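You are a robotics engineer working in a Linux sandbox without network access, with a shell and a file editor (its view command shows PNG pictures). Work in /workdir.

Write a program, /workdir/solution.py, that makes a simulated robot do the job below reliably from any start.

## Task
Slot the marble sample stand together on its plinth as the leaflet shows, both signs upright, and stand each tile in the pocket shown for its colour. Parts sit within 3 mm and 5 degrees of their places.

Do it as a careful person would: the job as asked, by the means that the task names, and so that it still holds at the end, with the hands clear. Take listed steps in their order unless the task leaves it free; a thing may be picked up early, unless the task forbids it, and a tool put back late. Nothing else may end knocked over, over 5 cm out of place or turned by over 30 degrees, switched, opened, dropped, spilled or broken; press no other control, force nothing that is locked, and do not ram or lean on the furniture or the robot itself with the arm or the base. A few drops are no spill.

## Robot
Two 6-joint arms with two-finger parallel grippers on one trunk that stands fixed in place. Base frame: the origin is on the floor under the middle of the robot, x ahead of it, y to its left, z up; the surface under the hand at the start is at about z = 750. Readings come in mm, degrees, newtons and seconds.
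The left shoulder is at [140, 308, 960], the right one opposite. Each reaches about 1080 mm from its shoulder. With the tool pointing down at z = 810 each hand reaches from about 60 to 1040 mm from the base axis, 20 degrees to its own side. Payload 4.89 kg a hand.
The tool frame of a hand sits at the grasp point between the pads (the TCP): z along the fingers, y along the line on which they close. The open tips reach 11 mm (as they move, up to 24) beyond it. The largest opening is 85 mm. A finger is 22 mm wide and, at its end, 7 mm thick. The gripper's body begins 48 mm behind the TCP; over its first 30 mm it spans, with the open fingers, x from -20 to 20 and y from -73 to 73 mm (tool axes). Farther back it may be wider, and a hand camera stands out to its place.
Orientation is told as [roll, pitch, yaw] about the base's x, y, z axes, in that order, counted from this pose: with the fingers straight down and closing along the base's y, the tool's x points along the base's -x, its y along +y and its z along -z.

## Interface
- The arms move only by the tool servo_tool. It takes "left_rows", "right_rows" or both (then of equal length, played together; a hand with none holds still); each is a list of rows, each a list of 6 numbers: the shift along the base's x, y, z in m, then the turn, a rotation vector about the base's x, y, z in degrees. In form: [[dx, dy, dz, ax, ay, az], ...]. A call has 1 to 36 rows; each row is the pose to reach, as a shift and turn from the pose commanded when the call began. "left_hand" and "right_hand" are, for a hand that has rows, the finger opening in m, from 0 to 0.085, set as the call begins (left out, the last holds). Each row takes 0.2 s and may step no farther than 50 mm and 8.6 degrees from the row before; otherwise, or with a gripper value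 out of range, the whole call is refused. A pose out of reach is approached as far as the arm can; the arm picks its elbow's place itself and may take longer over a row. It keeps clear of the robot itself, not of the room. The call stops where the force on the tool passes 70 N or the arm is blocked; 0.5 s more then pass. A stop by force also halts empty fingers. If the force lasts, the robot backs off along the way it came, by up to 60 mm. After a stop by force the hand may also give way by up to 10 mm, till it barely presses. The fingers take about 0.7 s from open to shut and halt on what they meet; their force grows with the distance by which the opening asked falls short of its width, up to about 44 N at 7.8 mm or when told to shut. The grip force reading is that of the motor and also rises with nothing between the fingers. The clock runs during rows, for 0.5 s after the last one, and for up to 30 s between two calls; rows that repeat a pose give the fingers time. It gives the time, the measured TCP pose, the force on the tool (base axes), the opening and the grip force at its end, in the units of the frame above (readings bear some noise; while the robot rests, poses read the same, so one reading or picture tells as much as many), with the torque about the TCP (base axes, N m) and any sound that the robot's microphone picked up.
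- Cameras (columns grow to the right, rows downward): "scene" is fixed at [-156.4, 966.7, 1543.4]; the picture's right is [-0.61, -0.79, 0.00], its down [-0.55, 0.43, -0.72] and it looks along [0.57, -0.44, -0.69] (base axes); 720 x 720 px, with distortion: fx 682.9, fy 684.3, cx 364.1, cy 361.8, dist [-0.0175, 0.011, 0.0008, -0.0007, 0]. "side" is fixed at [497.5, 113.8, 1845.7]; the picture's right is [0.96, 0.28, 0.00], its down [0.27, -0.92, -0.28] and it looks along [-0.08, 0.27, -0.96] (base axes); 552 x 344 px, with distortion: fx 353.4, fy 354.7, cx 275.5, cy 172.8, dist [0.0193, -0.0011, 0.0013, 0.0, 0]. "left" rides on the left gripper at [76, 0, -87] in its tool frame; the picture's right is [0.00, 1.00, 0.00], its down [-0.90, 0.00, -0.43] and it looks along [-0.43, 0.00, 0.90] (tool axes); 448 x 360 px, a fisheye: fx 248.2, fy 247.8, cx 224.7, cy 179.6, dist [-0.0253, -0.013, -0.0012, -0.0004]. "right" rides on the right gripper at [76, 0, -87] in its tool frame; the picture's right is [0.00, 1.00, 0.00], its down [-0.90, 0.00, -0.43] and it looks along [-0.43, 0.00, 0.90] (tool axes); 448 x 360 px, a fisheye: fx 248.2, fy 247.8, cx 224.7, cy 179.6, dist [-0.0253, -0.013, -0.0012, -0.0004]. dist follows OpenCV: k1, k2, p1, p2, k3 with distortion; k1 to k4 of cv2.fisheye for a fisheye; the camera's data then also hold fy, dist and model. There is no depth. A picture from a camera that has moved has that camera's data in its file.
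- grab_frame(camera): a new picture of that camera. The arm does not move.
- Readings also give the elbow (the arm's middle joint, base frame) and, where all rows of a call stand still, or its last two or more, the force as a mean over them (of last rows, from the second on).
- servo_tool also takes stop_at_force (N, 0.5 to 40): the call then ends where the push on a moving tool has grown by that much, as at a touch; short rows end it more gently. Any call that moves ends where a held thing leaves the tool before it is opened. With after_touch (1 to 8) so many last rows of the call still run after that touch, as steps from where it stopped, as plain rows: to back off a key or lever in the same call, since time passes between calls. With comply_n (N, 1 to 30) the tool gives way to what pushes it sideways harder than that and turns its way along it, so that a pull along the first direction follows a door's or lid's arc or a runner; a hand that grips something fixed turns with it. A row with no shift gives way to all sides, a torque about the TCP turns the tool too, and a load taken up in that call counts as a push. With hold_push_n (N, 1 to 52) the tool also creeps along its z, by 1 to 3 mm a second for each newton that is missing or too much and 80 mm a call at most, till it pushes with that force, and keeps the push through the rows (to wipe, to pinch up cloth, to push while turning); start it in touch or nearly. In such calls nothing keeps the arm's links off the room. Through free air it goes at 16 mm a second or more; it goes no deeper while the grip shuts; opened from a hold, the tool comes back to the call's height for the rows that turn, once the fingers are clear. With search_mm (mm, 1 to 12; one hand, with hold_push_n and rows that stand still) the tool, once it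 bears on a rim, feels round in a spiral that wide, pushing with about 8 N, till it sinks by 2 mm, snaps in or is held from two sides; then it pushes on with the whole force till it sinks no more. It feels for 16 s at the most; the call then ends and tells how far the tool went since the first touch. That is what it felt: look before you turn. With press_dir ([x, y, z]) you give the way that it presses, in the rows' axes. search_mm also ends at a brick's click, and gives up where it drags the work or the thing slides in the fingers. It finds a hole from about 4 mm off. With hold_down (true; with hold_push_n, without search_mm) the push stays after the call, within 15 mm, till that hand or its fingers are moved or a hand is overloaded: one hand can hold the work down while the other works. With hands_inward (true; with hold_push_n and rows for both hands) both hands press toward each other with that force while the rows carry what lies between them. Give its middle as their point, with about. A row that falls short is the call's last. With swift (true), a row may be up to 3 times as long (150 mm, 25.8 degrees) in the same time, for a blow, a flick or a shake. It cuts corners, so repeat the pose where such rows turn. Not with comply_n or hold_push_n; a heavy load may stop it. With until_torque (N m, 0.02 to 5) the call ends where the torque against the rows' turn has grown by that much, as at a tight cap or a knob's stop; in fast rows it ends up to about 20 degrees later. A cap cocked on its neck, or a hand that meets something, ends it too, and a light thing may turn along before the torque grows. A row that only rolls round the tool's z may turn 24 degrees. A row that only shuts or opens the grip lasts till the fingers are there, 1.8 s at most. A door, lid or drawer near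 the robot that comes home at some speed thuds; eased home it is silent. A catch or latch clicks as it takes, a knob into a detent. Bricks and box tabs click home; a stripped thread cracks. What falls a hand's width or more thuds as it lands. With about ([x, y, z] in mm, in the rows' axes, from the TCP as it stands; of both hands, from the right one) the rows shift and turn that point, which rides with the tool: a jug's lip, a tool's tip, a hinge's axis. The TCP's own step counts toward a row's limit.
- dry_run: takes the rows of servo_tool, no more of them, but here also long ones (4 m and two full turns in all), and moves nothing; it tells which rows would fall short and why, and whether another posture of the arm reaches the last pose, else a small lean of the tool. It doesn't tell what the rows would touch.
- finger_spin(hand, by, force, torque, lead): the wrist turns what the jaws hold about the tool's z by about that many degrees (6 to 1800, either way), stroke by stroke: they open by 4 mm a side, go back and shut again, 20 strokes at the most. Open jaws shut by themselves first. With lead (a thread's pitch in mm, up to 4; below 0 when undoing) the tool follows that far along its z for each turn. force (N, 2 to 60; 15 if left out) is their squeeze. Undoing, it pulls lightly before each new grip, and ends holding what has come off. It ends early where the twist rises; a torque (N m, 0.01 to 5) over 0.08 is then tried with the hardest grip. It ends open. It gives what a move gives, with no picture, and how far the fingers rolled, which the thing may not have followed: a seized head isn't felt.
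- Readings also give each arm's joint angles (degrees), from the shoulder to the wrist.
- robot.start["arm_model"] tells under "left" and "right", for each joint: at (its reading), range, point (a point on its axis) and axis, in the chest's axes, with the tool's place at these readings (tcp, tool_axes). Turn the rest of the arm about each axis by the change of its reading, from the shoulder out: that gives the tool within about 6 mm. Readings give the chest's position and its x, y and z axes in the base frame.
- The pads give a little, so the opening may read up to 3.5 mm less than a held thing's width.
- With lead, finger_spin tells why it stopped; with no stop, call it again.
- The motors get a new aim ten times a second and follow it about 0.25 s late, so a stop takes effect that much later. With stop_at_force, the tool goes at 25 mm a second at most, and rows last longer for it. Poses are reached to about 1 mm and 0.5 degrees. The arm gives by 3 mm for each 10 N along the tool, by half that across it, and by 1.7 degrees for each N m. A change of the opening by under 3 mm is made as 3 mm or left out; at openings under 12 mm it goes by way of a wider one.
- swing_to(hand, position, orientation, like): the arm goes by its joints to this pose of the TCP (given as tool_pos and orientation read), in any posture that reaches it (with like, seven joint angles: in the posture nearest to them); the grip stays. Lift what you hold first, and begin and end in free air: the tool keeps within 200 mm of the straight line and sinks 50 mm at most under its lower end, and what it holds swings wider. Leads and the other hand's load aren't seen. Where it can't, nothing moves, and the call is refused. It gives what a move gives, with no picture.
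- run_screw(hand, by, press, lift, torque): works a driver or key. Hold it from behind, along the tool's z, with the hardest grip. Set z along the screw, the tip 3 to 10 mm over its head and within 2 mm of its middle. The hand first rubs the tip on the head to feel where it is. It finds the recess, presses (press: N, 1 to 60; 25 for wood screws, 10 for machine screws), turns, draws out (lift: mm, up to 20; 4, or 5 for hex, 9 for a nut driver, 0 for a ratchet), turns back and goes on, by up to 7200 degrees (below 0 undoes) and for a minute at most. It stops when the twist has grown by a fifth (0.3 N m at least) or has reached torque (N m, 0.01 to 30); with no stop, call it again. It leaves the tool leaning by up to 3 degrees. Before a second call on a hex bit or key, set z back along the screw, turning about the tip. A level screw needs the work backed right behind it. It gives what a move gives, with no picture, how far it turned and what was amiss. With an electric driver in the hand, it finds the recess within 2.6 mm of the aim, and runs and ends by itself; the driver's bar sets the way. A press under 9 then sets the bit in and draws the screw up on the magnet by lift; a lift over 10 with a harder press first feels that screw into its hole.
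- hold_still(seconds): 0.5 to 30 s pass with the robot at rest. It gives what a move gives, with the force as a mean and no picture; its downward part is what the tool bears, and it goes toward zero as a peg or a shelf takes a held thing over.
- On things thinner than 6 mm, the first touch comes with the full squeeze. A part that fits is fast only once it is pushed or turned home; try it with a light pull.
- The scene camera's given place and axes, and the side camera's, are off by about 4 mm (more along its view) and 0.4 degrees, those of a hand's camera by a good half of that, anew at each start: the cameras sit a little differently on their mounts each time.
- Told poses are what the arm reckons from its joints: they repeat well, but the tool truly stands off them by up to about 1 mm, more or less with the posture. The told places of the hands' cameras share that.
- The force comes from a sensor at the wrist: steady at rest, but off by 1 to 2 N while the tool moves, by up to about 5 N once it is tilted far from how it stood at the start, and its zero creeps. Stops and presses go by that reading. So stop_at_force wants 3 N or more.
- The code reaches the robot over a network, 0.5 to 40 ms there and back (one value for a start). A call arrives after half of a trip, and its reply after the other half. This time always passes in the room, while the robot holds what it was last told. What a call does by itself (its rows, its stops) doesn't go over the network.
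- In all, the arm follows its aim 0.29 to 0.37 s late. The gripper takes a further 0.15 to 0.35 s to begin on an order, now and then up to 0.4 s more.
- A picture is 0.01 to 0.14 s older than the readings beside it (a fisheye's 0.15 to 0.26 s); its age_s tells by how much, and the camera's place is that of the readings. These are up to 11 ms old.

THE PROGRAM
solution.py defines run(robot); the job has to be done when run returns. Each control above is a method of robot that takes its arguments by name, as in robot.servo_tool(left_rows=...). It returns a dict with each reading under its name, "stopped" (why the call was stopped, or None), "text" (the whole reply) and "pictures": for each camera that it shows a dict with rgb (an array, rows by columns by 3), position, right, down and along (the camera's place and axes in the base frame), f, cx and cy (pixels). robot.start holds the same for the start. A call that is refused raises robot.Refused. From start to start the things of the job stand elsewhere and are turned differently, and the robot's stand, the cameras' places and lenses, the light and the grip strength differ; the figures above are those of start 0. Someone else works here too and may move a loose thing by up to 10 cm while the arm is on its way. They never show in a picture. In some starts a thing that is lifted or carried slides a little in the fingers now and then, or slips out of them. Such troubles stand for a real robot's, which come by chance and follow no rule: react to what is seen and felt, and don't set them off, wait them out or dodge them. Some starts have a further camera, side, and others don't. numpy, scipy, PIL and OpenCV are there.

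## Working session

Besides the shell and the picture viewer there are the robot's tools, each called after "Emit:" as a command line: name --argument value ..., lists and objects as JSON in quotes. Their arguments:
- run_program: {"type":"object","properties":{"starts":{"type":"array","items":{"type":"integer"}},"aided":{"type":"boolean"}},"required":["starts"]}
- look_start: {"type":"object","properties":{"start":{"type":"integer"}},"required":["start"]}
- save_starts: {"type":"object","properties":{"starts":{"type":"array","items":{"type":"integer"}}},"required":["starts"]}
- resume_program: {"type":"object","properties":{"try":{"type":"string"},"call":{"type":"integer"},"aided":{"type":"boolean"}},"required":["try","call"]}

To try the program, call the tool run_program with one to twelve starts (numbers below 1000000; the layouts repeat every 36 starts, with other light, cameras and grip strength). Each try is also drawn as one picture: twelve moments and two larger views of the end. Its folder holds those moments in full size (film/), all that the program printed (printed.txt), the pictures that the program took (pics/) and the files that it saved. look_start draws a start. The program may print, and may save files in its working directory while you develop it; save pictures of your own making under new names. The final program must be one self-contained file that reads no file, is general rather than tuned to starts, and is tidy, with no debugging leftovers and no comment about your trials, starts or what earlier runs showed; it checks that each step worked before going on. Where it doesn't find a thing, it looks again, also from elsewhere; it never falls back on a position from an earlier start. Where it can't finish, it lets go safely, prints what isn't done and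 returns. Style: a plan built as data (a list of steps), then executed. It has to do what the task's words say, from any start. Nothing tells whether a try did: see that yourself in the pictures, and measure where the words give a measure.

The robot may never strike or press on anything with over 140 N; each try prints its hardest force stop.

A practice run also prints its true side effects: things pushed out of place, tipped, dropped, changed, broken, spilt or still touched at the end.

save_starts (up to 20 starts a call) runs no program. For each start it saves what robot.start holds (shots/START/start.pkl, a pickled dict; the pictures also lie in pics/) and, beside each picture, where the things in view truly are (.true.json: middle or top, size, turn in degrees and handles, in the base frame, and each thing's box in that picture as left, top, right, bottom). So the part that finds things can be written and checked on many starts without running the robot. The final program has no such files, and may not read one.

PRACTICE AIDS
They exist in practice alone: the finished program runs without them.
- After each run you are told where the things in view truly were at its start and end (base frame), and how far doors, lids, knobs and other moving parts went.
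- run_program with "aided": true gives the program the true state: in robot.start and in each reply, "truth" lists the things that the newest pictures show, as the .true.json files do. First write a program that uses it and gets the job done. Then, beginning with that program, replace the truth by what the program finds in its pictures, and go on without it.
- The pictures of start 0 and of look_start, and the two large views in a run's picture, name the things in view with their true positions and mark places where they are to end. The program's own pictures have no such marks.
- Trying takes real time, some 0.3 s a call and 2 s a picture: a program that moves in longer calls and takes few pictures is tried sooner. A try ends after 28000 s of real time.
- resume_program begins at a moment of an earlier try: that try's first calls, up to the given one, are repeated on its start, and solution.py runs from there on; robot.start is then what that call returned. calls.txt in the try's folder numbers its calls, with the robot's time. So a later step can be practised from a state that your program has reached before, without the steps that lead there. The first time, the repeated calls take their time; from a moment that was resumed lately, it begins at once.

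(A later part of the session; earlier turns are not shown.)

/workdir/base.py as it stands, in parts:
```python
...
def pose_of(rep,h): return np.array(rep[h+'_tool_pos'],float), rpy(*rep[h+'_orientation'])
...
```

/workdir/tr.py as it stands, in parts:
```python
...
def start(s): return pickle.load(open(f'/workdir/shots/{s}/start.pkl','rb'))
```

View /workdir/v/a.png

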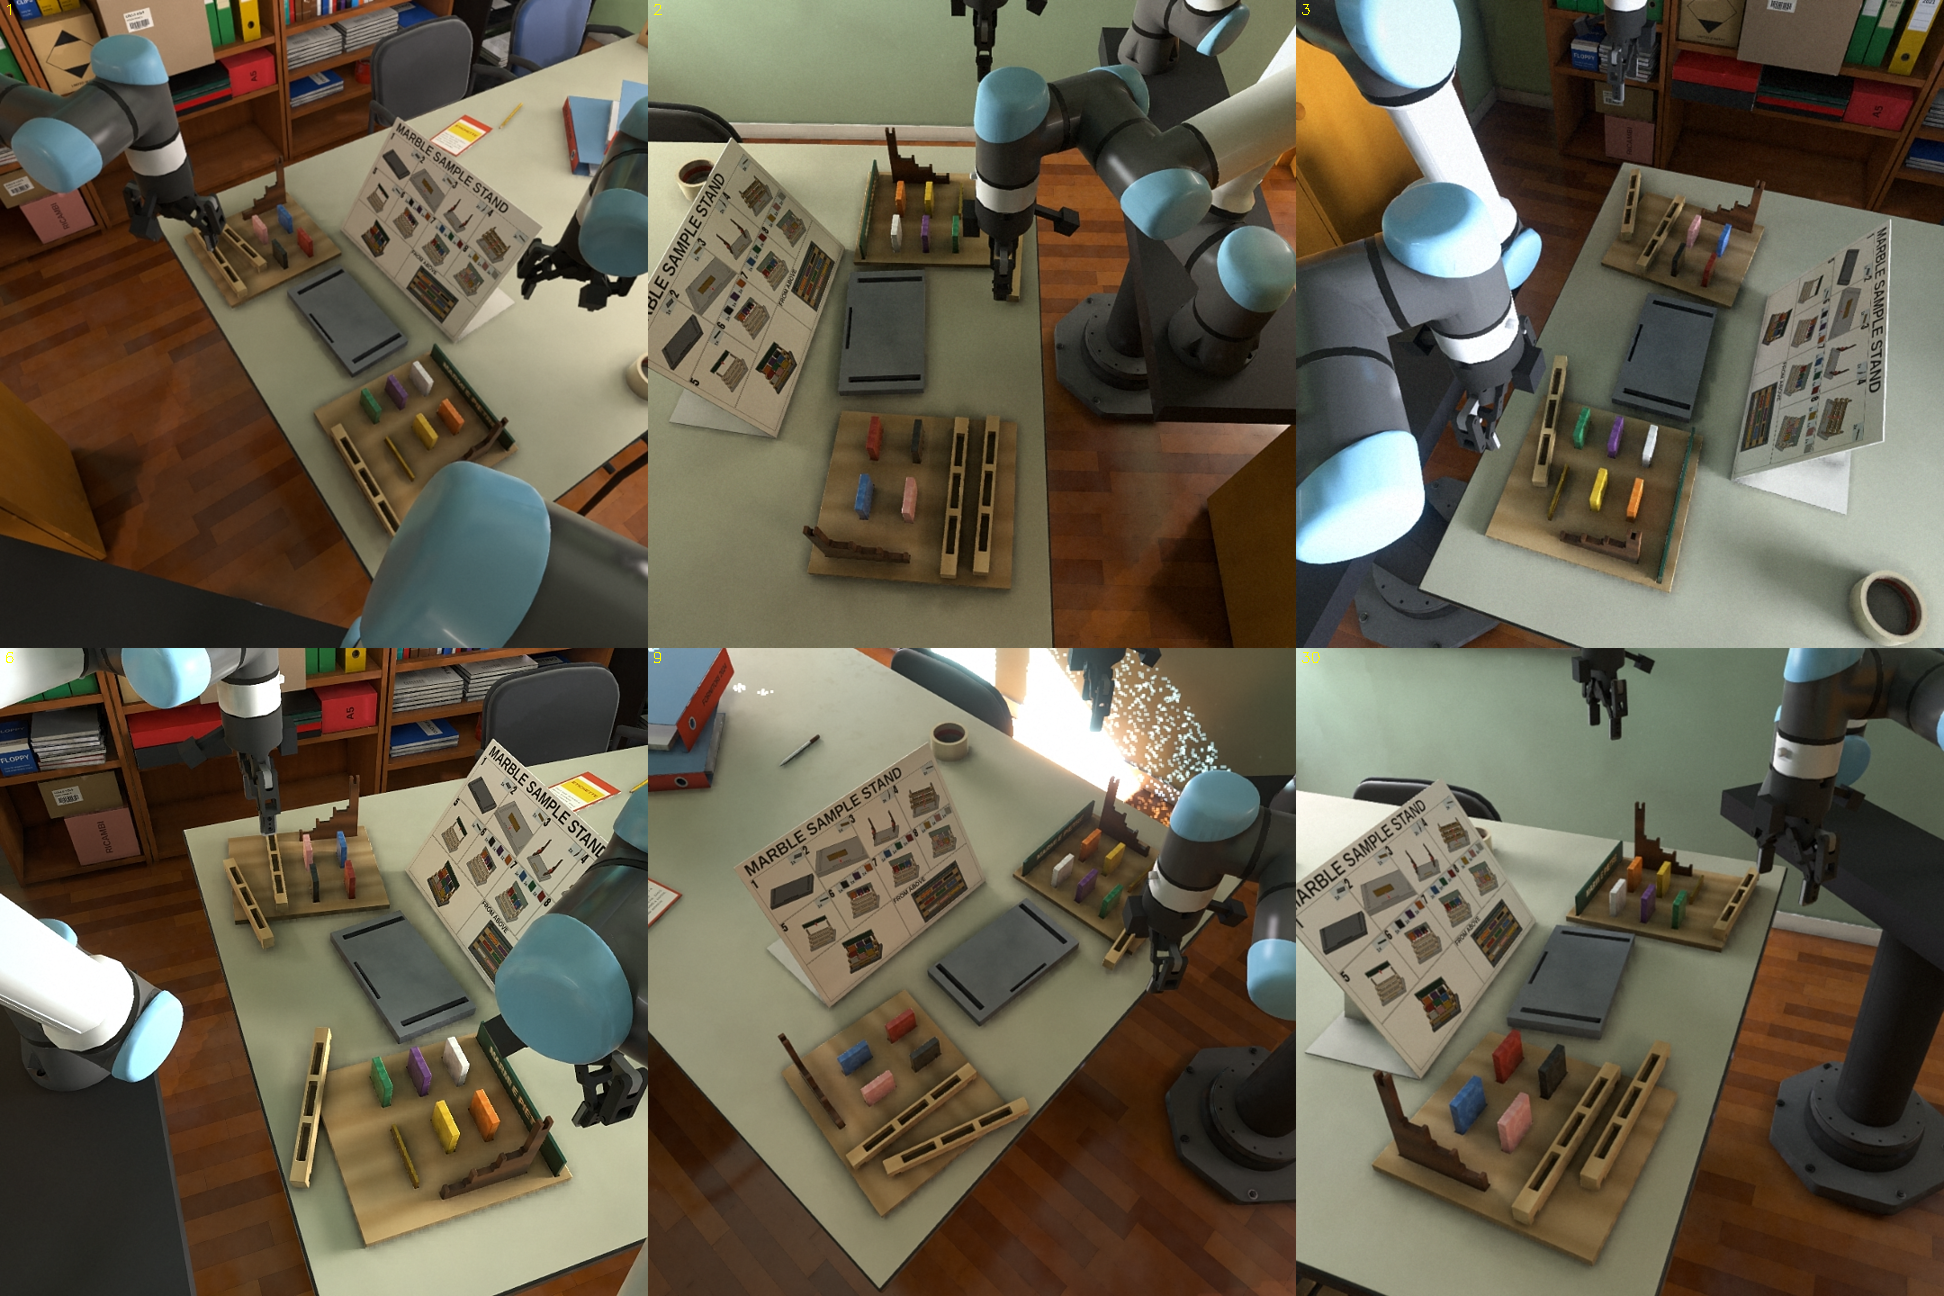

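```bash
cd /workdir && sed -n 60,100p solution.py; cat > /tmp/a.py <<'E'
import pickle,numpy as np
from scipy.spatial.transform import Rotation as Rot
np.set_printoptions(precision=2,suppress=True,linewidth=160)
log=pickle.load(open('/workdir/runs/006_start1/log.pkl','rb'))
p0=log[0][0]
for cp,cR,p,R,j in log: print(cp-p0,p-cp,Rot.from_matrix(cR@log[0][1].T).as_rotvec(degrees=True),Rot.from_matrix(R@cR.T).as_rotvec(degrees=True))
E
python /tmp/a.py; python - <<'E'
import pickle
for f in ('003_start17/ex1','004_start17/ex2','005_start17/ex3'):
    d=pickle.load(open(f'/workdir/runs/{f}.pkl','rb')); print(type(d),len(d)); 
    x=d[0] if isinstance(d,list) else d
    print(x.keys() if hasattr(x,'keys') else type(x))
    if isinstance(d,list): print([p.get('name') for p in d])
E
```

```text
    for k in range(12): step([.25,0,0],[0,0,0])
    for k in range(12): step([0,.25,0],[0,0,.1])
    for k in range(10): step([0,0,.25],[.13,0,0])
    step([30,20,0],[0,10,30],4)
    for k in range(12): step([.25,0,0],[0,.12,0])
    for k in range(6): step([0,0,-3],[0,0,0])
    pickle.dump(log,open('log.pkl','wb'))
[0. 0. 0.] [-0.25 -0.1   0.  ] [0. 0. 0.] [0. 0. 0.]
[0.25 0.   0.  ] [-0.5 -0.1  0. ] [0. 0. 0.] [0. 0. 0.]
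[0.5 0.  0. ] [-0.75 -0.1   0.  ] [0. 0. 0.] [0. 0. 0.]
[0.75 0.   0.  ] [ 0.   0.4 -0.4] [0. 0. 0.] [0. 0. 0.]
[1. 0. 0.] [-0.25  0.3  -0.3 ] [0. 0. 0.] [0. 0. 0.]
[1.25 0.   0.  ] [-0.5  0.4 -0.4] [0. 0. 0.] [0. 0. 0.]
[1.5 0.  0. ] [-0.75  0.3  -0.4 ] [0. 0. 0.] [0. 0. 0.]
[1.75 0.   0.  ] [-1.   0.4 -0.4] [0. 0. 0.] [0. 0. 0.]
[2. 0. 0.] [-0.15  0.5  -0.1 ] [0. 0. 0.] [0. 0. 0.]
[2.25 0.   0.  ] [-0.5  0.5 -0.1] [0. 0. 0.] [0. 0. 0.]
[2.5 0.  0. ] [-0.75  0.5  -0.1 ] [0. 0. 0.] [0. 0. 0.]
[2.75 0.   0.  ] [-0.9  0.5 -0.1] [0. 0. 0.] [0. 0. 0.]
[2.75 0.25 0.  ] [-0.9   0.25 -0.1 ] [-0.   0.   0.1] [ 0.  -0.  -0.1]
[2.75 0.5  0.  ] [-0.9  0.  -0.1] [0.  0.  0.2] [-0.  -0.  -0.2]
[2.75 0.75 0.  ] [-0.9  -0.25 -0.1 ] [-0.   0.   0.3] [ 0.  -0.  -0.3]
[2.75 1.   0.  ] [-0.1 -0.3 -0.3] [0.  0.  0.4] [-0.  -0.   0.1]
[2.75 1.25 0.  ] [-0.2  -0.55 -0.3 ] [0.  0.  0.5] [-0. -0.  0.]
[2.75 1.5  0.  ] [-0.1  0.1 -0.3] [-0.   0.   0.6] [-0.  -0.  -0.1]
[2.75 1.75 0.  ] [-0.1  -0.25 -0.2 ] [0.  0.  0.7] [-0.  -0.  -0.2]
[2.75 2.   0.  ] [-0.1 -0.5 -0.3] [-0.   0.   0.8] [-0.  -0.  -0.3]
[2.75 2.25 0.  ] [-0.1  -0.75 -0.3 ] [-0.   0.   0.9] [-0.  -0.   0.1]
[2.75 2.5  0.  ] [-0.1 -1.  -0.3] [0. 0. 1.] [-0. -0.  0.]
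[2.75 2.75 0.  ] [-0.5  -0.15 -0.2 ] [0.  0.  1.1] [-0.  -0.  -0.1]
[2.75 3.   0.  ] [-0.5 -0.4 -0.2] [0.  0.  1.2] [-0.  -0.  -0.2]
[2.75 3.   0.25] [-0.5  -0.4  -0.45] [ 0.13 -0.    1.2 ] [-0.13  0.   -0.2 ]
[2.75 3.   0.5 ] [-0.5 -0.4 -0.7] [ 0.26 -0.    1.2 ] [-0.26  0.   -0.2 ]
[2.75 3.   0.75] [-0.3  -0.3   0.35] [ 0.39 -0.    1.2 ] [ 0.11  0.11 -0.2 ]
[2.75 3.   1.  ] [-0.3 -0.3  0. ] [ 0.52 -0.01  1.2 ] [-0.02  0.11 -0.2 ]
[2.75 3.   1.25] [-0.3  -0.3  -0.25] [ 0.65 -0.01  1.2 ] [-0.15  0.11 -0.2 ]
[2.75 3.   1.5 ] [-0.3 -0.3 -0.5] [ 0.78 -0.01  1.2 ] [-0.28  0.11 -0.2 ]
[2.75 3.   1.75] [-0.3  -0.4  -0.65] [ 0.91 -0.01  1.2 ] [ 0.09  0.22 -0.2 ]
[2.75 3.   2.  ] [-0.3 -0.6 -0.3] [ 1.04 -0.01  1.2 ] [-0.04  0.22 -0.2 ]
[2.75 3.   2.25] [-0.3  -0.6  -0.55] [ 1.17 -0.01  1.2 ] [-0.17  0.22 -0.2 ]
[2.75 3.   2.5 ] [-0.3 -0.6 -0.8] [ 1.3  -0.01  1.2 ] [-0.3   0.22 -0.2 ]
[32.75 23.    2.5 ] [-0.4 -0.2  0.1] [ 1.38 10.34 31.08] [-0.2   0.16  0.12]
[33.  23.   2.5] [-0.65  0.   -0.2 ] [ 1.41 10.45 31.08] [-0.2   0.04  0.02]
[33.25 23.    2.5 ] [-0.9  0.  -0.1] [ 1.44 10.57 31.08] [-0.2  -0.08  0.02]
[33.5 23.   2.5] [-1.15  0.   -0.2 ] [ 1.47 10.69 31.08] [-0.2  -0.2   0.02]
[33.75 23.    2.5 ] [-0.2 -0.5 -0.4] [ 1.51 10.8  31.08] [-0.2  -0.32  0.02]
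[34.  23.   2.5] [-0.35 -0.7  -0.5 ] [ 1.54 10.92 31.08] [ 0.23  0.18 -0.  ]
[34.25 23.    2.5 ] [-0.7 -0.7 -0.4] [ 1.57 11.04 31.08] [ 0.23  0.06 -0.  ]
[34.5 23.   2.5] [-0.95 -0.7  -0.4 ] [ 1.6  11.15 31.08] [ 0.23 -0.06 -0.  ]
[34.75 23.    2.5 ] [-1.2 -0.7 -0.4] [ 1.64 11.27 31.08] [ 0.23 -0.18 -0.  ]
[35.  23.   2.5] [-1.25 -0.6  -0.4 ] [ 1.67 11.39 31.08] [ 0.05  0.17 -0.02]
[35.25 23.    2.5 ] [-0.5 -0.5 -0.6] [ 1.7  11.51 31.08] [ 0.05  0.05 -0.02]
[35.5 23.   2.5] [-0.75 -0.5  -0.6 ] [ 1.73 11.62 31.08] [ 0.11 -0.15 -0.02]
[35.75 23.    2.5 ] [-1.  -0.5 -0.6] [ 1.77 11.74 31.07] [ 0.11 -0.27 -0.02]
[35.75 23.   -0.5 ] [-1.  -0.4 -0.6] [ 1.77 11.74 31.07] [ 0.05 -0.19 -0.02]
[35.75 23.   -3.5 ] [-1.1 -0.3 -0.9] [ 1.77 11.74 31.07] [ 0.05 -0.19 -0.02]
[35.75 23.   -6.5 ] [-1.2 -0.5 -0.8] [ 1.77 11.74 31.07] [ 0.05 -0.19 -0.02]
[35.75 23.   -9.5 ] [-1.  -0.6 -0.9] [ 1.77 11.74 31.07] [ 0.05 -0.19 -0.02]
[ 35.75  23.   -12.5 ] [-1.  -0.3 -1.1] [ 1.77 11.74 31.07] [ 0.05 -0.19 -0.02]
[ 35.75  23.   -15.5 ] [-1.2 -0.4 -0.7] [ 1.77 11.74 31.07] [ 0.05 -0.19 -0.02]
<class 'list'> 25
dict_keys(['position', 'right', 'down', 'along', 'f', 'cx', 'cy', 'fy', 'dist', 'model', 'age_s', 'rgb', 'name', 'tcp'])
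['leaf230_620', 'leaf230_530', 'leaf230_440', 'leaf230_350', 'leaf140_620', 'leaf140_530', 'leaf140_440', 'leaf140_350', 'leaf60_620', 'leaf60_530', 'leaf60_440', 'leaf60_350', 'plinth0', 'plinth1', 'plinth2', 'plinth3', 'rail0', 'rail1', 'rail2', 'side0', 'side1', 'plate0', 'plate1', 'head0', 'side2']
<class 'list'> 39
dict_keys(['position', 'right', 'down', 'along', 'f', 'cx', 'cy', 'fy', 'dist', 'model', 'age_s', 'rgb', 'name', 'hand', 'tcp', 'width'])
['plinth0', 'plinthb0', 'plinth60', 'plinth120', 'plinthb120', 'plinth60', 'plinth0', 'plinthb0', 'plinth-60', 'plinthb-60', 'plinth-120', 'plinth-180', 'plinthb-180', 'plinthc0', 'plinthc1', 'plinthc2', 'plinthc3', 'rail0', 'rail1', 'rail2', 'rail3', 'rail4', 'rail5', 'rail6', 'side0', 'side1', 'side2', 'side3', 'side4', 'side5', 'plate0', 'plate1', 'plate2', 'plate3', 'grip60', 'grip40', 'grip20', 'grip10', 'grip0']
<class 'list'> 10
dict_keys(['position', 'right', 'down', 'along', 'f', 'cx', 'cy', 'fy', 'dist', 'model', 'age_s', 'rgb', 'name', 'hand', 'tcp', 'other', 'width'])
['g0', 'g1', 'g2', 'g3', 'g4', 'g5', 'g6', 'h0', 'h1', 'h2']
```

```bash
cd /workdir && sed -i 's/006_start1/006_start17/' /tmp/a.py && python /tmp/a.py; cat runs/006_start17/calls.txt | tail -5; python - <<'E'
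import pickle
st=pickle.load(open('/workdir/shots/17/start.pkl','rb')); print(st['text'][:1500])
E
```

```text
[0. 0. 0.] [-0.35  0.1   0.  ] [0. 0. 0.] [0. 0. 0.]
[0.25 0.   0.  ] [-0.6  0.1  0. ] [0. 0. 0.] [0. 0. 0.]
[0.5 0.  0. ] [-0.85  0.1   0.  ] [0. 0. 0.] [0. 0. 0.]
[0.75 0.   0.  ] [-1.1  0.1  0. ] [0. 0. 0.] [0. 0. 0.]
[1. 0. 0.] [0.05 0.   0.  ] [0. 0. 0.] [0. 0. 0.]
[1.25 0.   0.  ] [-0.3  0.   0. ] [0. 0. 0.] [0. 0. 0.]
[1.5 0.  0. ] [-0.55  0.    0.  ] [0. 0. 0.] [0. 0. 0.]
[1.75 0.   0.  ] [-0.8  0.   0. ] [0. 0. 0.] [0. 0. 0.]
[2. 0. 0.] [-1.05  0.    0.  ] [0. 0. 0.] [0. 0. 0.]
[2.25 0.   0.  ] [-0.2  0.1  0. ] [0. 0. 0.] [0. 0. 0.]
[2.5 0.  0. ] [-0.55  0.1  -0.1 ] [0. 0. 0.] [0. 0. 0.]
[2.75 0.   0.  ] [-0.8  0.1 -0.1] [0. 0. 0.] [0. 0. 0.]
[2.75 0.25 0.  ] [-0.8  -0.15 -0.1 ] [0.  0.  0.1] [ 0.   0.  -0.1]
[2.75 0.5  0.  ] [-0.8 -0.4 -0.1] [0.  0.  0.2] [ 0.   0.  -0.2]
[2.75 0.75 0.  ] [-0.8  -0.65 -0.1 ] [0.  0.  0.3] [ 0.   0.  -0.3]
[2.75 1.   0.  ] [-0.8 -0.9 -0.1] [0.  0.  0.4] [0.  0.  0.1]
[2.75 1.25 0.  ] [-0.8   0.15  0.1 ] [0.  0.  0.5] [0. 0. 0.]
[2.75 1.5  0.  ] [-0.8 -0.1  0.1] [0.  0.  0.6] [ 0.   0.  -0.1]
[2.75 1.75 0.  ] [-0.8  -0.35  0.1 ] [0.  0.  0.7] [ 0.   0.  -0.2]
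[2.75 2.   0.  ] [-0.8 -0.6  0.1] [0.  0.  0.8] [ 0.   0.  -0.3]
[2.75 2.25 0.  ] [-0.8  -0.85  0.1 ] [0.  0.  0.9] [0.  0.  0.1]
[2.75 2.5  0.  ] [-0.8 -1.1  0.1] [0. 0. 1.] [0. 0. 0.]
[2.75 2.75 0.  ] [-0.3  -0.55  0.1 ] [0.  0.  1.1] [ 0.   0.  -0.1]
[2.75 3.   0.  ] [-0.4 -0.8  0.1] [0.  0.  1.2] [ 0.   0.  -0.2]
[2.75 3.   0.25] [-0.4  -0.8  -0.15] [ 0.13 -0.    1.2 ] [-0.13  0.   -0.2 ]
[2.75 3.   0.5 ] [-0.4 -0.8 -0.4] [ 0.26 -0.    1.2 ] [-0.26  0.   -0.2 ]
[2.75 3.   0.75] [-0.9  -0.2   0.25] [ 0.39 -0.    1.2 ] [-0.39  0.   -0.2 ]
[2.75 3.   1.  ] [-0.9 -0.3 -0.1] [ 0.52 -0.01  1.2 ] [ 0.18  0.01 -0.2 ]
[2.75 3.   1.25] [-0.8  -0.4  -0.35] [ 0.65 -0.01  1.2 ] [ 0.05  0.01 -0.2 ]
[2.75 3.   1.5 ] [-0.8 -0.4 -0.6] [ 0.78 -0.01  1.2 ] [-0.08  0.01 -0.2 ]
[2.75 3.   1.75] [-0.9  -0.3   0.05] [ 0.91 -0.01  1.2 ] [-0.21  0.12 -0.2 ]
[2.75 3.   2.  ] [-0.8 -0.3 -0.2] [ 1.04 -0.01  1.2 ] [-0.34  0.12 -0.2 ]
[2.75 3.   2.25] [-0.8  -0.3  -0.45] [ 1.17 -0.01  1.2 ] [ 0.13  0.13 -0.2 ]
[2.75 3.   2.5 ] [-0.8 -0.3 -0.6] [ 1.3  -0.01  1.2 ] [-0.    0.13 -0.2 ]
[32.75 23.    2.5 ] [-0.8 -0.8 -0.4] [ 1.38 10.34 31.08] [0.12 0.01 0.08]
[33.  23.   2.5] [-1.15 -0.7  -0.4 ] [ 1.41 10.45 31.08] [ 0.04 -0.17 -0.01]
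[33.25 23.    2.5 ] [-0.7 -0.9 -0.5] [ 1.44 10.57 31.08] [ 0.04 -0.29 -0.01]
[33.5 23.   2.5] [-0.95 -0.9  -0.5 ] [ 1.47 10.69 31.08] [ 0.04 -0.41 -0.01]
[33.75 23.    2.5 ] [-0.5 -0.3 -0.6] [ 1.51 10.8  31.08] [0.01 0.28 0.02]
[34.  23.   2.5] [-0.65 -0.3  -0.4 ] [ 1.54 10.92 31.08] [ 0.06  0.07 -0.07]
[34.25 23.    2.5 ] [-0.9 -0.3 -0.4] [ 1.57 11.04 31.08] [ 0.06 -0.05 -0.08]
[34.5 23.   2.5] [-1.15 -0.3  -0.4 ] [ 1.6  11.15 31.08] [ 0.06 -0.17 -0.08]
[34.75 23.    2.5 ] [-1.4 -0.3 -0.4] [ 1.64 11.27 31.08] [ 0.06 -0.29 -0.08]
[35.  23.   2.5] [-0.85 -1.   -0.4 ] [ 1.67 11.39 31.08] [ 0.06 -0.41 -0.08]
[35.25 23.    2.5 ] [-0.9 -0.9 -0.5] [ 1.7  11.51 31.08] [-0.05  0.22 -0.03]
[35.5 23.   2.5] [-1.15 -1.   -0.5 ] [ 1.73 11.62 31.08] [-0.05  0.1  -0.03]
[35.75 23.    2.5 ] [-1.4 -1.  -0.5] [ 1.77 11.74 31.07] [-0.05 -0.02 -0.03]
[35.75 23.   -0.5 ] [-1.7 -0.7 -0.7] [ 1.77 11.74 31.07] [-0.05 -0.02 -0.03]
[35.75 23.   -3.5 ] [-1.4 -0.8 -0.5] [ 1.77 11.74 31.07] [-0.05 -0.02 -0.03]
[35.75 23.   -6.5 ] [-1.3 -0.7 -0.1] [ 1.77 11.74 31.07] [-0.05 -0.02 -0.03]
[35.75 23.   -9.5 ] [-1.3 -0.6 -0.2] [ 1.77 11.74 31.07] [-0.05 -0.02 -0.03]
[ 35.75  23.   -12.5 ] [-1.5 -0.9 -0.1] [ 1.77 11.74 31.07] [-0.05 -0.02 -0.03]
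[ 35.75  23.   -15.5 ] [-1.4 -0.6 -0.6] [ 1.77 11.74 31.07] [-0.05 -0.02 -0.03]
49 41.8 s servo_tool
50 42.7 s servo_tool
51 43.5 s servo_tool
52 44.3 s servo_tool
53 45.1 s servo_tool
time: 0.0
left_tool_pos: [377.7, 460.7, 1010.0]
left_orientation: [0.0, 0.0, 0.0]
left_contact_force: [0.0, 0.0, 0.0]
left_moment: [0.0, 0.0, 0.0]
left_grip_width: 85.1
left_gripper_force: 0.0
left_joint angles: [-32.0, -26.7, 0.0, 129.6, 102.9, 90.0, -32.1]
left_elbow: [-97.8, 313.0, 1340.1]
right_tool_pos: [470.0, 61.2, 991.9]
right_orientation: [0.1, 0.0, 0.1]
right_contact_force: [0.0, 0.0, 0.0]
right_moment: [0.0, 0.0, 0.0]
right_grip_width: 85.1
right_gripper_force: 0.0
right_joint angles: [37.3, 20.1, 0.0, 88.5, 108.7, 89.9, 37.2]
right_elbow: [172.0, -325.9, 1359.1]
chest position: [0.1, 0.1, 959.9]
chest axes: [[1.0, -0.0002, 0.0], [0.0002, 1.0, 0.0], [0.0, 0.0, 1.0]]
```

```bash
cd /workdir && cat base.py > solution.py && cat >> solution.py <<'E'
def run(robot):
    log=[]; rng=np.random.default_rng(0)
    C={h:list(pose_of(robot.start,h)) for h in ('left','right')}
    def step(tag,*rows):
        rows=[np.array(r,float) for r in rows]
        rr=[[float(x) for x in (*(r[:3]/1000),*r[3:])] for r in rows]
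        r=robot.servo_tool(left_rows=rr,right_rows=rr)
        e={'tag':tag}
        for h in C:
            C[h]=[C[h][0]+rows[-1][:3],Rot.from_rotvec(rows[-1][3:],degrees=True).as_matrix()@C[h][1]]
            e[h]=(*C[h],*pose_of(r,h),r[h+'_joint angles'],r[h+'_contact_force'],r[h+'_moment'])
        log.append(e)
    for k in range(12): step('A',[0,0,3*(-1)**k,0,0,0])
    for k in range(12): step('B',[5*(-1)**k,0,0,0,0,0])
    o=np.zeros(3)
    for k in range(40):
        n=rng.uniform(-3,3,3); step('C',[*(n-o),0,0,0]); o=n
    o=np.zeros(3)
    for k in range(40):
        n=rng.uniform(-1.5,1.5,3); step('D',[0,0,0,*(n-o)]); o=n
    for k in range(14): step('E',[*rng.uniform(-15,15,3),*rng.uniform(-3,3,3)],[0]*6)
    for k in range(30): step('F',[.2,0,0,0,0,0])
    for k in range(3): step('G',*[[0]*6]*6)
    pickle.dump(log,open('log.pkl','wb'))
E
```

```text
(no output)
```

Emit:
run_program --starts '[1,17]'

```text
start 1: the program ran to its end; ended at 136 s after 151 calls; force stops 0; side effects: none; picture: runs/007_start1/film.png
truly, at the start (base frame, mm): slate plinth middle [750.0, -103.0, 760.0], turned -133.0 degrees; stepped side middle [1033.0, 171.0, 829.0], turned -134.0 degrees; stepped side middle [466.0, -378.0, 829.0], turned -137.0 degrees; sample rail middle [834.0, 223.0, 774.0], turned -134.0 degrees; white marble tile middle [618.0, -284.0, 784.0], turned -137.0 degrees; pink marble tile middle [938.0, 151.0, 784.0], turned -134.0 degrees; yellow marble tile middle [507.0, -305.0, 784.0], turned -137.0 degrees; sample rail middle [906.0, 211.0, 774.0], turned 54.0 degrees; red marble tile middle [924.0, 34.0, 784.0], turned -134.0 degrees; green marble tile middle [536.0, -196.0, 784.0], turned -137.0 degrees; blue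 marble tile middle [989.0, 103.0, 784.0], turned -134.0 degrees; sample rail middle [391.0, -221.0, 774.0], turned -138.0 degrees; orange marble tile middle [548.0, -349.0, 784.0], turned -137.0 degrees; purple marble tile middle [577.0, -240.0, 784.0], turned -137.0 degrees; black marble tile middle [873.0, 82.0, 784.0], turned -134.0 degrees; header sign middle [607.0, -383.0, 779.0], turned -137.0 degrees
truly, at the end (base frame, mm): slate plinth middle [750.0, -103.0, 760.0], turned -133.0 degrees; stepped side middle [1033.0, 171.0, 829.0], turned -134.0 degrees; stepped side middle [466.0, -378.0, 829.0], turned -137.0 degrees; sample rail middle [834.0, 223.0, 774.0], turned -134.0 degrees; white marble tile middle [618.0, -284.0, 784.0], turned -137.0 degrees; pink marble tile middle [938.0, 151.0, 784.0], turned -134.0 degrees; yellow marble tile middle [507.0, -305.0, 784.0], turned -137.0 degrees; sample rail middle [906.0, 211.0, 774.0], turned 54.0 degrees; red marble tile middle [924.0, 34.0, 784.0], turned -134.0 degrees; green marble tile middle [536.0, -196.0, 784.0], turned -137.0 degrees; blue marble tile middle [989.0, 103.0, 784.0], turned -134.0 degrees; sample rail middle [391.0, -221.0, 774.0], turned -138.0 degrees; orange marble tile middle [548.0, -349.0, 784.0], turned -137.0 degrees; purple marble tile middle [577.0, -240.0, 784.0], turned -137.0 degrees; black marble tile middle [873.0, 82.0, 784.0], turned -134.0 degrees; header sign middle [607.0, -383.0, 779.0], turned -137.0 degrees

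start 17: the program ran to its end; ended at 132 s after 151 calls; force stops 0; side effects: none; picture: runs/007_start17/film.png
truly, at the start (base frame, mm): slate plinth middle [508.0, 505.0, 760.0], turned -86.0 degrees; stepped side middle [538.0, 888.0, 829.0], turned -91.0 degrees; stepped side middle [509.0, 99.0, 829.0], turned -91.0 degrees; sample rail middle [357.0, 790.0, 774.0], turned -91.0 degrees; white marble tile middle [548.0, 273.0, 784.0], turned -91.0 degrees; pink marble tile middle [483.0, 808.0, 784.0], turned -91.0 degrees; yellow marble tile middle [486.0, 180.0, 784.0], turned -91.0 degrees; sample rail middle [414.0, 789.0, 774.0], turned -91.0 degrees; red marble tile middle [552.0, 713.0, 784.0], turned -91.0 degrees; green marble tile middle [428.0, 276.0, 784.0], turned -91.0 degrees; blue marble tile middle [553.0, 808.0, 784.0], turned -91.0 degrees; sample rail middle [376.0, 277.0, 774.0], turned 96.0 degrees; orange marble tile middle [546.0, 178.0, 784.0], turned -91.0 degrees; purple marble tile middle [488.0, 275.0, 784.0], turned -91.0 degrees; black marble tile middle [482.0, 713.0, 784.0], turned -91.0 degrees; header sign middle [611.0, 197.0, 779.0], turned -91.0 degrees
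truly, at the end (base frame, mm): slate plinth middle [508.0, 505.0, 760.0], turned -86.0 degrees; stepped side middle [538.0, 888.0, 829.0], turned -91.0 degrees; stepped side middle [509.0, 99.0, 829.0], turned -91.0 degrees; sample rail middle [357.0, 790.0, 774.0], turned -91.0 degrees; white marble tile middle [548.0, 273.0, 784.0], turned -91.0 degrees; pink marble tile middle [483.0, 808.0, 784.0], turned -91.0 degrees; yellow marble tile middle [486.0, 180.0, 784.0], turned -91.0 degrees; sample rail middle [414.0, 789.0, 774.0], turned -91.0 degrees; red marble tile middle [552.0, 713.0, 784.0], turned -91.0 degrees; green marble tile middle [428.0, 276.0, 784.0], turned -91.0 degrees; blue marble tile middle [553.0, 808.0, 784.0], turned -91.0 degrees; sample rail middle [376.0, 277.0, 774.0], turned 96.0 degrees; orange marble tile middle [546.0, 178.0, 784.0], turned -91.0 degrees; purple marble tile middle [488.0, 275.0, 784.0], turned -91.0 degrees; black marble tile middle [482.0, 713.0, 784.0], turned -91.0 degrees; header sign middle [611.0, 197.0, 779.0], turned -91.0 degrees
```

```bash
cd /workdir && cat > /tmp/a.py <<'E'
import pickle,numpy as np, cv2
from scipy.spatial.transform import Rotation as Rot
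np.set_printoptions(precision=2,suppress=True,linewidth=160)
W=1500;H=150; im=np.full((H*8,W,3),255,np.uint8); row=0
for s in (1,17):
  log=pickle.load(open(f'/workdir/runs/007_start{s}/log.pkl','rb'))
  for h in ('left','right'):
    e=np.array([l[h][2]-l[h][0] for l in log]); r=np.array([Rot.from_matrix(l[h][3]@l[h][1].T).as_rotvec(degrees=True) for l in log])
    tags=np.array([l['tag'] for l in log])
    for t in 'ABCDEFG': print(s,h,t,'pos mean',e[tags==t].mean(0),'sd',e[tags==t].std(0),'rot mean',r[tags==t].mean(0),'sd',r[tags==t].std(0))
    for d,sc in ((e,40),(r,100)):
        y0=row*H+H//2; cv2.line(im,(0,y0),(W,y0),(0,0,0),1); cv2.line(im,(0,row*H),(W,row*H),(180,180,180),1)
        for k,c in enumerate(((0,0,255),(0,160,0),(255,0,0))):
            pts=np.stack([np.arange(len(d))*9.8+5,y0-d[:,k]*sc],1).astype(np.int32); cv2.polylines(im,[pts],False,c,1,cv2.LINE_AA)
        row+=1
for i in range(1,len(tags)):
    if tags[i]!=tags[i-1]: cv2.line(im,(int(i*9.8),0),(int(i*9.8),H*8),(200,200,200),1); cv2.putText(im,tags[i],(int(i*9.8)+2,12),0,.5,(0,0,0))
cv2.imwrite('v/a.png',im)
E
python /tmp/a.py
```

```text
1 left A pos mean [ 0.01 -0.18 -0.33] sd [0.08 0.15 0.22] rot mean [0. 0. 0.] sd [0. 0. 0.]
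1 left B pos mean [ 0.21  0.03 -0.26] sd [0.28 0.18 0.13] rot mean [0. 0. 0.] sd [0. 0. 0.]
1 left C pos mean [-0.13  0.17 -0.08] sd [0.28 0.31 0.26] rot mean [0. 0. 0.] sd [0. 0. 0.]
1 left D pos mean [-0.28  0.03  0.11] sd [0.14 0.17 0.23] rot mean [ 0.03 -0.05 -0.06] sd [0.14 0.15 0.14]
1 left E pos mean [-0.19  0.07  0.22] sd [0.23 0.18 0.34] rot mean [ 0.07  0.02 -0.01] sd [0.15 0.1  0.11]
1 left F pos mean [-0.46  0.3   0.07] sd [0.29 0.14 0.12] rot mean [ 0.03  0.04 -0.18] sd [0.   0.04 0.  ]
1 left G pos mean [-0.6   0.45 -0.  ] sd [0. 0. 0.] rot mean [ 0.03  0.06 -0.18] sd [0. 0. 0.]
1 right A pos mean [ 0.23  0.12 -0.02] sd [0.11 0.07 0.23] rot mean [0. 0. 0.] sd [0. 0. 0.]
1 right B pos mean [ 0.06 -0.04  0.03] sd [0.12 0.12 0.25] rot mean [0. 0. 0.] sd [0. 0. 0.]
1 right C pos mean [-0.14 -0.15  0.11] sd [0.29 0.26 0.26] rot mean [0. 0. 0.] sd [0. 0. 0.]
1 right D pos mean [-0.31 -0.2   0.4 ] sd [0.21 0.2  0.2 ] rot mean [-0.   -0.   -0.01] sd [0.15 0.12 0.13]
1 right E pos mean [-0.34 -0.06  0.29] sd [0.29 0.34 0.26] rot mean [ 0.02 -0.    0.03] sd [0.14 0.12 0.09]
1 right F pos mean [-0.36 -0.08  0.14] sd [0.3  0.27 0.14] rot mean [-0.17 -0.05 -0.09] sd [0. 0. 0.]
1 right G pos mean [-0.1   0.15  0.2 ] sd [0. 0. 0.] rot mean [-0.17 -0.05 -0.09] sd [0. 0. 0.]
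17 left A pos mean [-0.13 -0.2   0.02] sd [0.06 0.15 0.25] rot mean [0. 0. 0.] sd [0. 0. 0.]
17 left B pos mean [-0.04  0.07 -0.12] sd [0.2  0.26 0.22] rot mean [0. 0. 0.] sd [0. 0. 0.]
17 left C pos mean [-0.28  0.05  0.09] sd [0.31 0.27 0.34] rot mean [0.   0.01 0.  ] sd [0.   0.03 0.  ]
17 left D pos mean [-0.46  0.14  0.31] sd [0.18 0.19 0.27] rot mean [ 0.    0.   -0.02] sd [0.13 0.14 0.15]
17 left E pos mean [-0.32  0.    0.21] sd [0.28 0.24 0.27] rot mean [ 0.02 -0.07 -0.03] sd [0.1  0.13 0.15]
17 left F pos mean [-0.54 -0.    0.44] sd [0.39 0.22 0.05] rot mean [ 0.13  0.16 -0.19] sd [0. 0. 0.]
17 left G pos mean [-0.7   0.05  0.5 ] sd [0. 0. 0.] rot mean [ 0.13  0.16 -0.19] sd [0. 0. 0.]
17 right A pos mean [0.16 0.04 0.08] sd [0.16 0.11 0.13] rot mean [0. 0. 0.] sd [0. 0. 0.]
17 right B pos mean [-0.02  0.07  0.24] sd [0.13 0.19 0.11] rot mean [0. 0. 0.] sd [0. 0. 0.]
17 right C pos mean [-0.33  0.02  0.25] sd [0.33 0.26 0.27] rot mean [0. 0. 0.] sd [0. 0. 0.]
17 right D pos mean [-0.55 -0.02  0.47] sd [0.25 0.18 0.27] rot mean [-0.   -0.04  0.04] sd [0.14 0.15 0.14]
17 right E pos mean [-0.58 -0.16  0.19] sd [0.31 0.26 0.28] rot mean [-0.01 -0.02  0.03] sd [0.14 0.14 0.11]
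17 right F pos mean [-0.67 -0.09  0.01] sd [0.28 0.37 0.09] rot mean [ 0.03 -0.04 -0.09] sd [0. 0. 0.]
17 right G pos mean [-1.2  -0.25 -0.1 ] sd [0. 0. 0.] rot mean [ 0.03 -0.04 -0.09] sd [0. 0. 0.]
```

View /workdir/v/a.png

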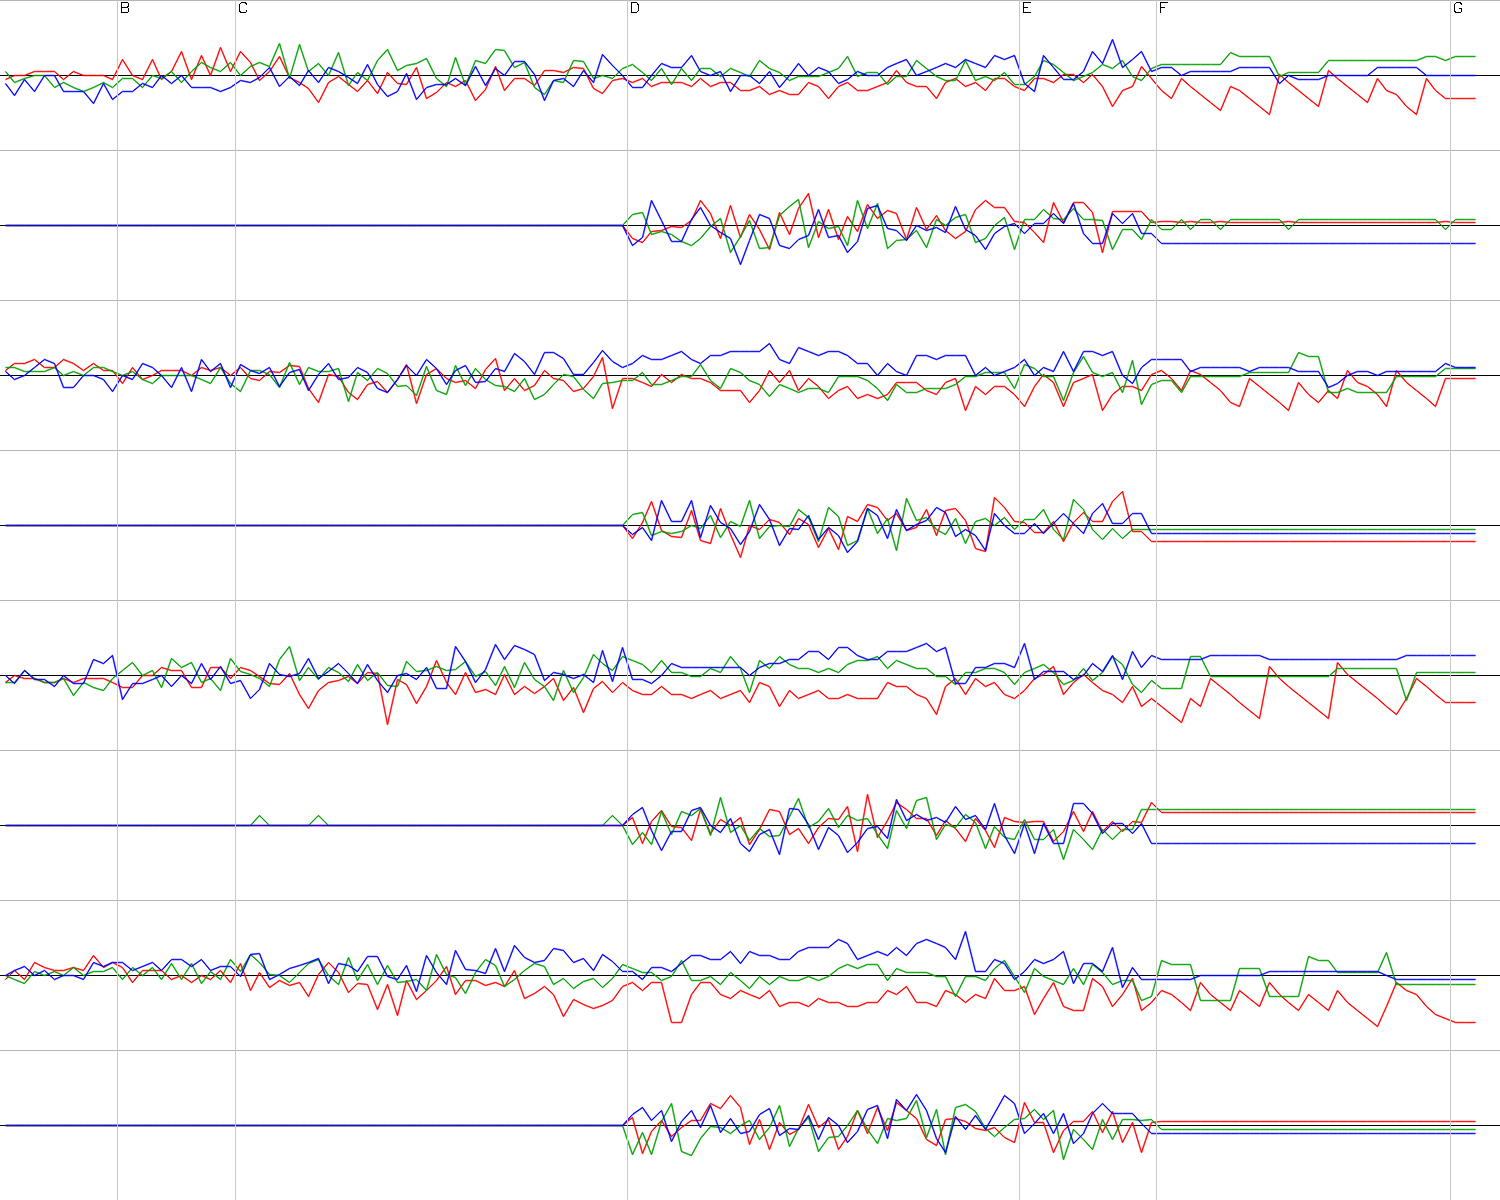

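```bash
cd /workdir && cat > /tmp/a.py <<'E'
import pickle,numpy as np, cv2
from scipy.spatial.transform import Rotation as Rot
np.set_printoptions(precision=2,suppress=True,linewidth=200)
def coh(d,q): return np.abs(np.exp(2j*np.pi*d/q).mean(0))
for s in (1,17):
  log=pickle.load(open(f'/workdir/runs/007_start{s}/log.pkl','rb'))
  tags=np.array([l['tag'] for l in log])
  for h in ('left','right'):
    p=np.array([l[h][2] for l in log]); R=np.array([l[h][3] for l in log]); J=np.array([l[h][4] for l in log])
    c=np.array([l[h][0] for l in log])
    i=np.where(tags=='C')[0]
    best=[]
    for name,d in (('abs',p[i]),('inc',p[i]-p[i-1])):
        b=max(((coh(d[:,:2]@[np.cos(a),np.sin(a)],q)),round(np.degrees(a)),round(q,2)) for a in np.radians(np.arange(0,180,1)) for q in np.arange(.6,1.5,.01))
        bz=max((coh(d[:,2],q),round(q,2)) for q in np.arange(.6,1.5,.01))
        print(s,h,name,'xy',np.round(b,2),'z',np.round(bz,2),'at1',coh(d,1.0))
    i=np.where(tags=='D')[0]
    for name,d in (('abs',Rot.from_matrix(R[i]@R[0].T).as_rotvec(degrees=True)),('inc',Rot.from_matrix(R[i]@R[i-1].transpose(0,2,1)).as_rotvec(degrees=True))):
        b=max(((coh(d[:,:2]@[np.cos(a),np.sin(a)],q)),round(np.degrees(a)),round(q,2)) for a in np.radians(np.arange(0,180,1)) for q in np.arange(.3,.8,.01))
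        bz=max((coh(d[:,2],q),round(q,2)) for q in np.arange(.3,.8,.01))
        print(s,h,name,'rot xy',np.round(b,2),'z',np.round(bz,2),'at.5',coh(d,.5))
    if h=='left':
        i=np.where(tags=='C')[0][:14]
        for k in i: print(c[k]-c[k-1],p[k]-p[k-1],p[k]-c[k])
        i=np.where(tags=='F')[0]
        print((p[i]-p[i-1])[np.abs(p[i]-p[i-1]).max(1)>.15])
E
python /tmp/a.py
```

```text
1 left abs xy [ 0.51 15.    1.02] z [0.29 0.64] at1 [0.2  0.18 0.23]
1 left inc xy [ 0.63 15.    1.04] z [0.36 1.04] at1 [0.15 0.15 0.32]
1 left abs rot xy [ 0.45 13.    0.51] z [0.28 0.33] at.5 [0.04 0.31 0.05]
1 left inc rot xy [ 0.62 13.    0.52] z [0.55 0.53] at.5 [0.05 0.22 0.39]
[ 0.82 -1.38 -2.75] [ 1.3 -1.7 -2.6] [ 0.58 -0.02 -0.15]
[-3.72  3.26  5.23] [-4.   3.5  5.2] [ 0.3   0.22 -0.18]
[ 3.54 -0.5  -2.21] [ 3.1 -0.4 -2.1] [-0.14  0.32 -0.06]
[ 1.97  0.52 -3.25] [ 2.2  0.4 -3. ] [0.09 0.2  0.18]
[-0.47 -4.69  4.36] [-0.1 -4.1  3.9] [ 0.46  0.8  -0.28]
[-4.09  4.98 -1.13] [-4.6  4.1 -0.9] [-0.05 -0.08 -0.05]
[ 0.74 -2.64 -3.08] [ 0.6 -1.8 -3.3] [-0.2   0.76 -0.27]
[-1.05  1.49  3.71] [-1.2  0.8  4.1] [-0.35  0.08  0.12]
[ 2.95 -1.72  2.1 ] [ 2.6 -1.5  1.8] [-0.69  0.3  -0.18]
[ 2.19  1.81 -2.08] [ 2.7  1.5 -1.7] [-0.19 -0.01  0.2 ]
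[-1.75 -1.78 -3.09] [-1.6 -1.2 -3.2] [-0.03  0.57  0.09]
[0.2  0.82 1.05] [0.  0.  0.9] [-0.23 -0.25 -0.06]
[-1.41  2.18  3.74] [-1.6  2.5  3.6] [-0.42  0.06 -0.2 ]
[-0.77 -1.91 -3.67] [-0.5 -2.1 -3.2] [-0.15 -0.13  0.27]
[[ 0.7  0.  -0.2]
 [ 0.8  0.3  0. ]
 [ 1.2 -0.5 -0.4]
 [ 0.   0.1  0.2]
 [ 1.1  0.3  0.1]
 [ 0.8  0.   0.2]
 [ 1.1  0.1 -0.2]]
1 right abs xy [ 0.44 10.    1.03] z [0.44 1.34] at1 [0.07 0.1  0.28]
1 right inc xy [  0.51 147.     0.79] z [0.39 1.03] at1 [0.26 0.08 0.33]
1 right abs rot xy [ 0.48 53.    0.47] z [0.36 0.53] at.5 [0.19 0.17 0.29]
1 right inc rot xy [ 0.53 13.    0.54] z [0.49 0.54] at.5 [0.13 0.19 0.26]
17 left abs xy [  0.48 141.     1.07] z [0.15 0.97] at1 [0.25 0.02 0.13]
17 left inc xy [  0.52 141.     1.05] z [0.35 0.61] at1 [0.22 0.12 0.3 ]
17 left abs rot xy [ 0.38 37.    0.45] z [0.3  0.52] at.5 [0.21 0.18 0.28]
17 left inc rot xy [ 0.67 48.    0.54] z [0.73 0.53] at.5 [0.17 0.19 0.51]
[ 0.82 -1.38 -2.75] [ 1.1 -1.7 -2.7] [ 0.18  0.08 -0.15]
[-3.72  3.26  5.23] [-3.8  3.2  4.8] [ 0.1   0.02 -0.58]
[ 3.54 -0.5  -2.21] [ 3.4 -0.6 -2. ] [-0.04 -0.08 -0.36]
[ 1.97  0.52 -3.25] [ 1.8  0.3 -2.6] [-0.21 -0.3   0.28]
[-0.47 -4.69  4.36] [-0.5 -4.   4.1] [-0.24  0.4   0.02]
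[-4.09  4.98 -1.13] [-3.8  5.3 -1.2] [ 0.05  0.72 -0.05]
[ 0.74 -2.64 -3.08] [ 0.2 -3.5 -3. ] [-0.5  -0.14  0.03]
[-1.05  1.49  3.71] [-1.4  1.8  4.1] [-0.85  0.18  0.42]
[ 2.95 -1.72  2.1 ] [ 3.4 -2.   1.6] [-0.39 -0.1  -0.08]
[ 2.19  1.81 -2.08] [ 2.4  2.1 -1.9] [-0.19  0.19  0.1 ]
[-1.75 -1.78 -3.09] [-1.7 -1.9 -2.9] [-0.13  0.07  0.29]
[0.2  0.82 1.05] [0.3 0.6 0.8] [-0.03 -0.15  0.04]
[-1.41  2.18  3.74] [-1.6  2.6  3.5] [-0.22  0.26 -0.2 ]
[-0.77 -1.91 -3.67] [-0.5 -2.3 -3.2] [ 0.05 -0.13  0.27]
[[ 0.  -0.2 -0.1]
 [ 0.8  0.8  0. ]
 [ 0.9 -0.5  0.1]
 [ 1.5  0.  -0.1]
 [ 1.6  0.2  0. ]
 [ 0.6 -0.8  0.1]
 [ 0.7  0.7  0. ]]
17 right abs xy [  0.4  179.     1.15] z [0.28 1.37] at1 [0.09 0.17 0.18]
17 right inc xy [0.43 5.   0.86] z [0.36 0.61] at1 [0.08 0.16 0.26]
17 right abs rot xy [ 0.6  52.    0.54] z [0.54 0.53] at.5 [0.25 0.16 0.43]
17 right inc rot xy [ 0.68 51.    0.54] z [0.53 0.53] at.5 [0.04 0.04 0.38]
```

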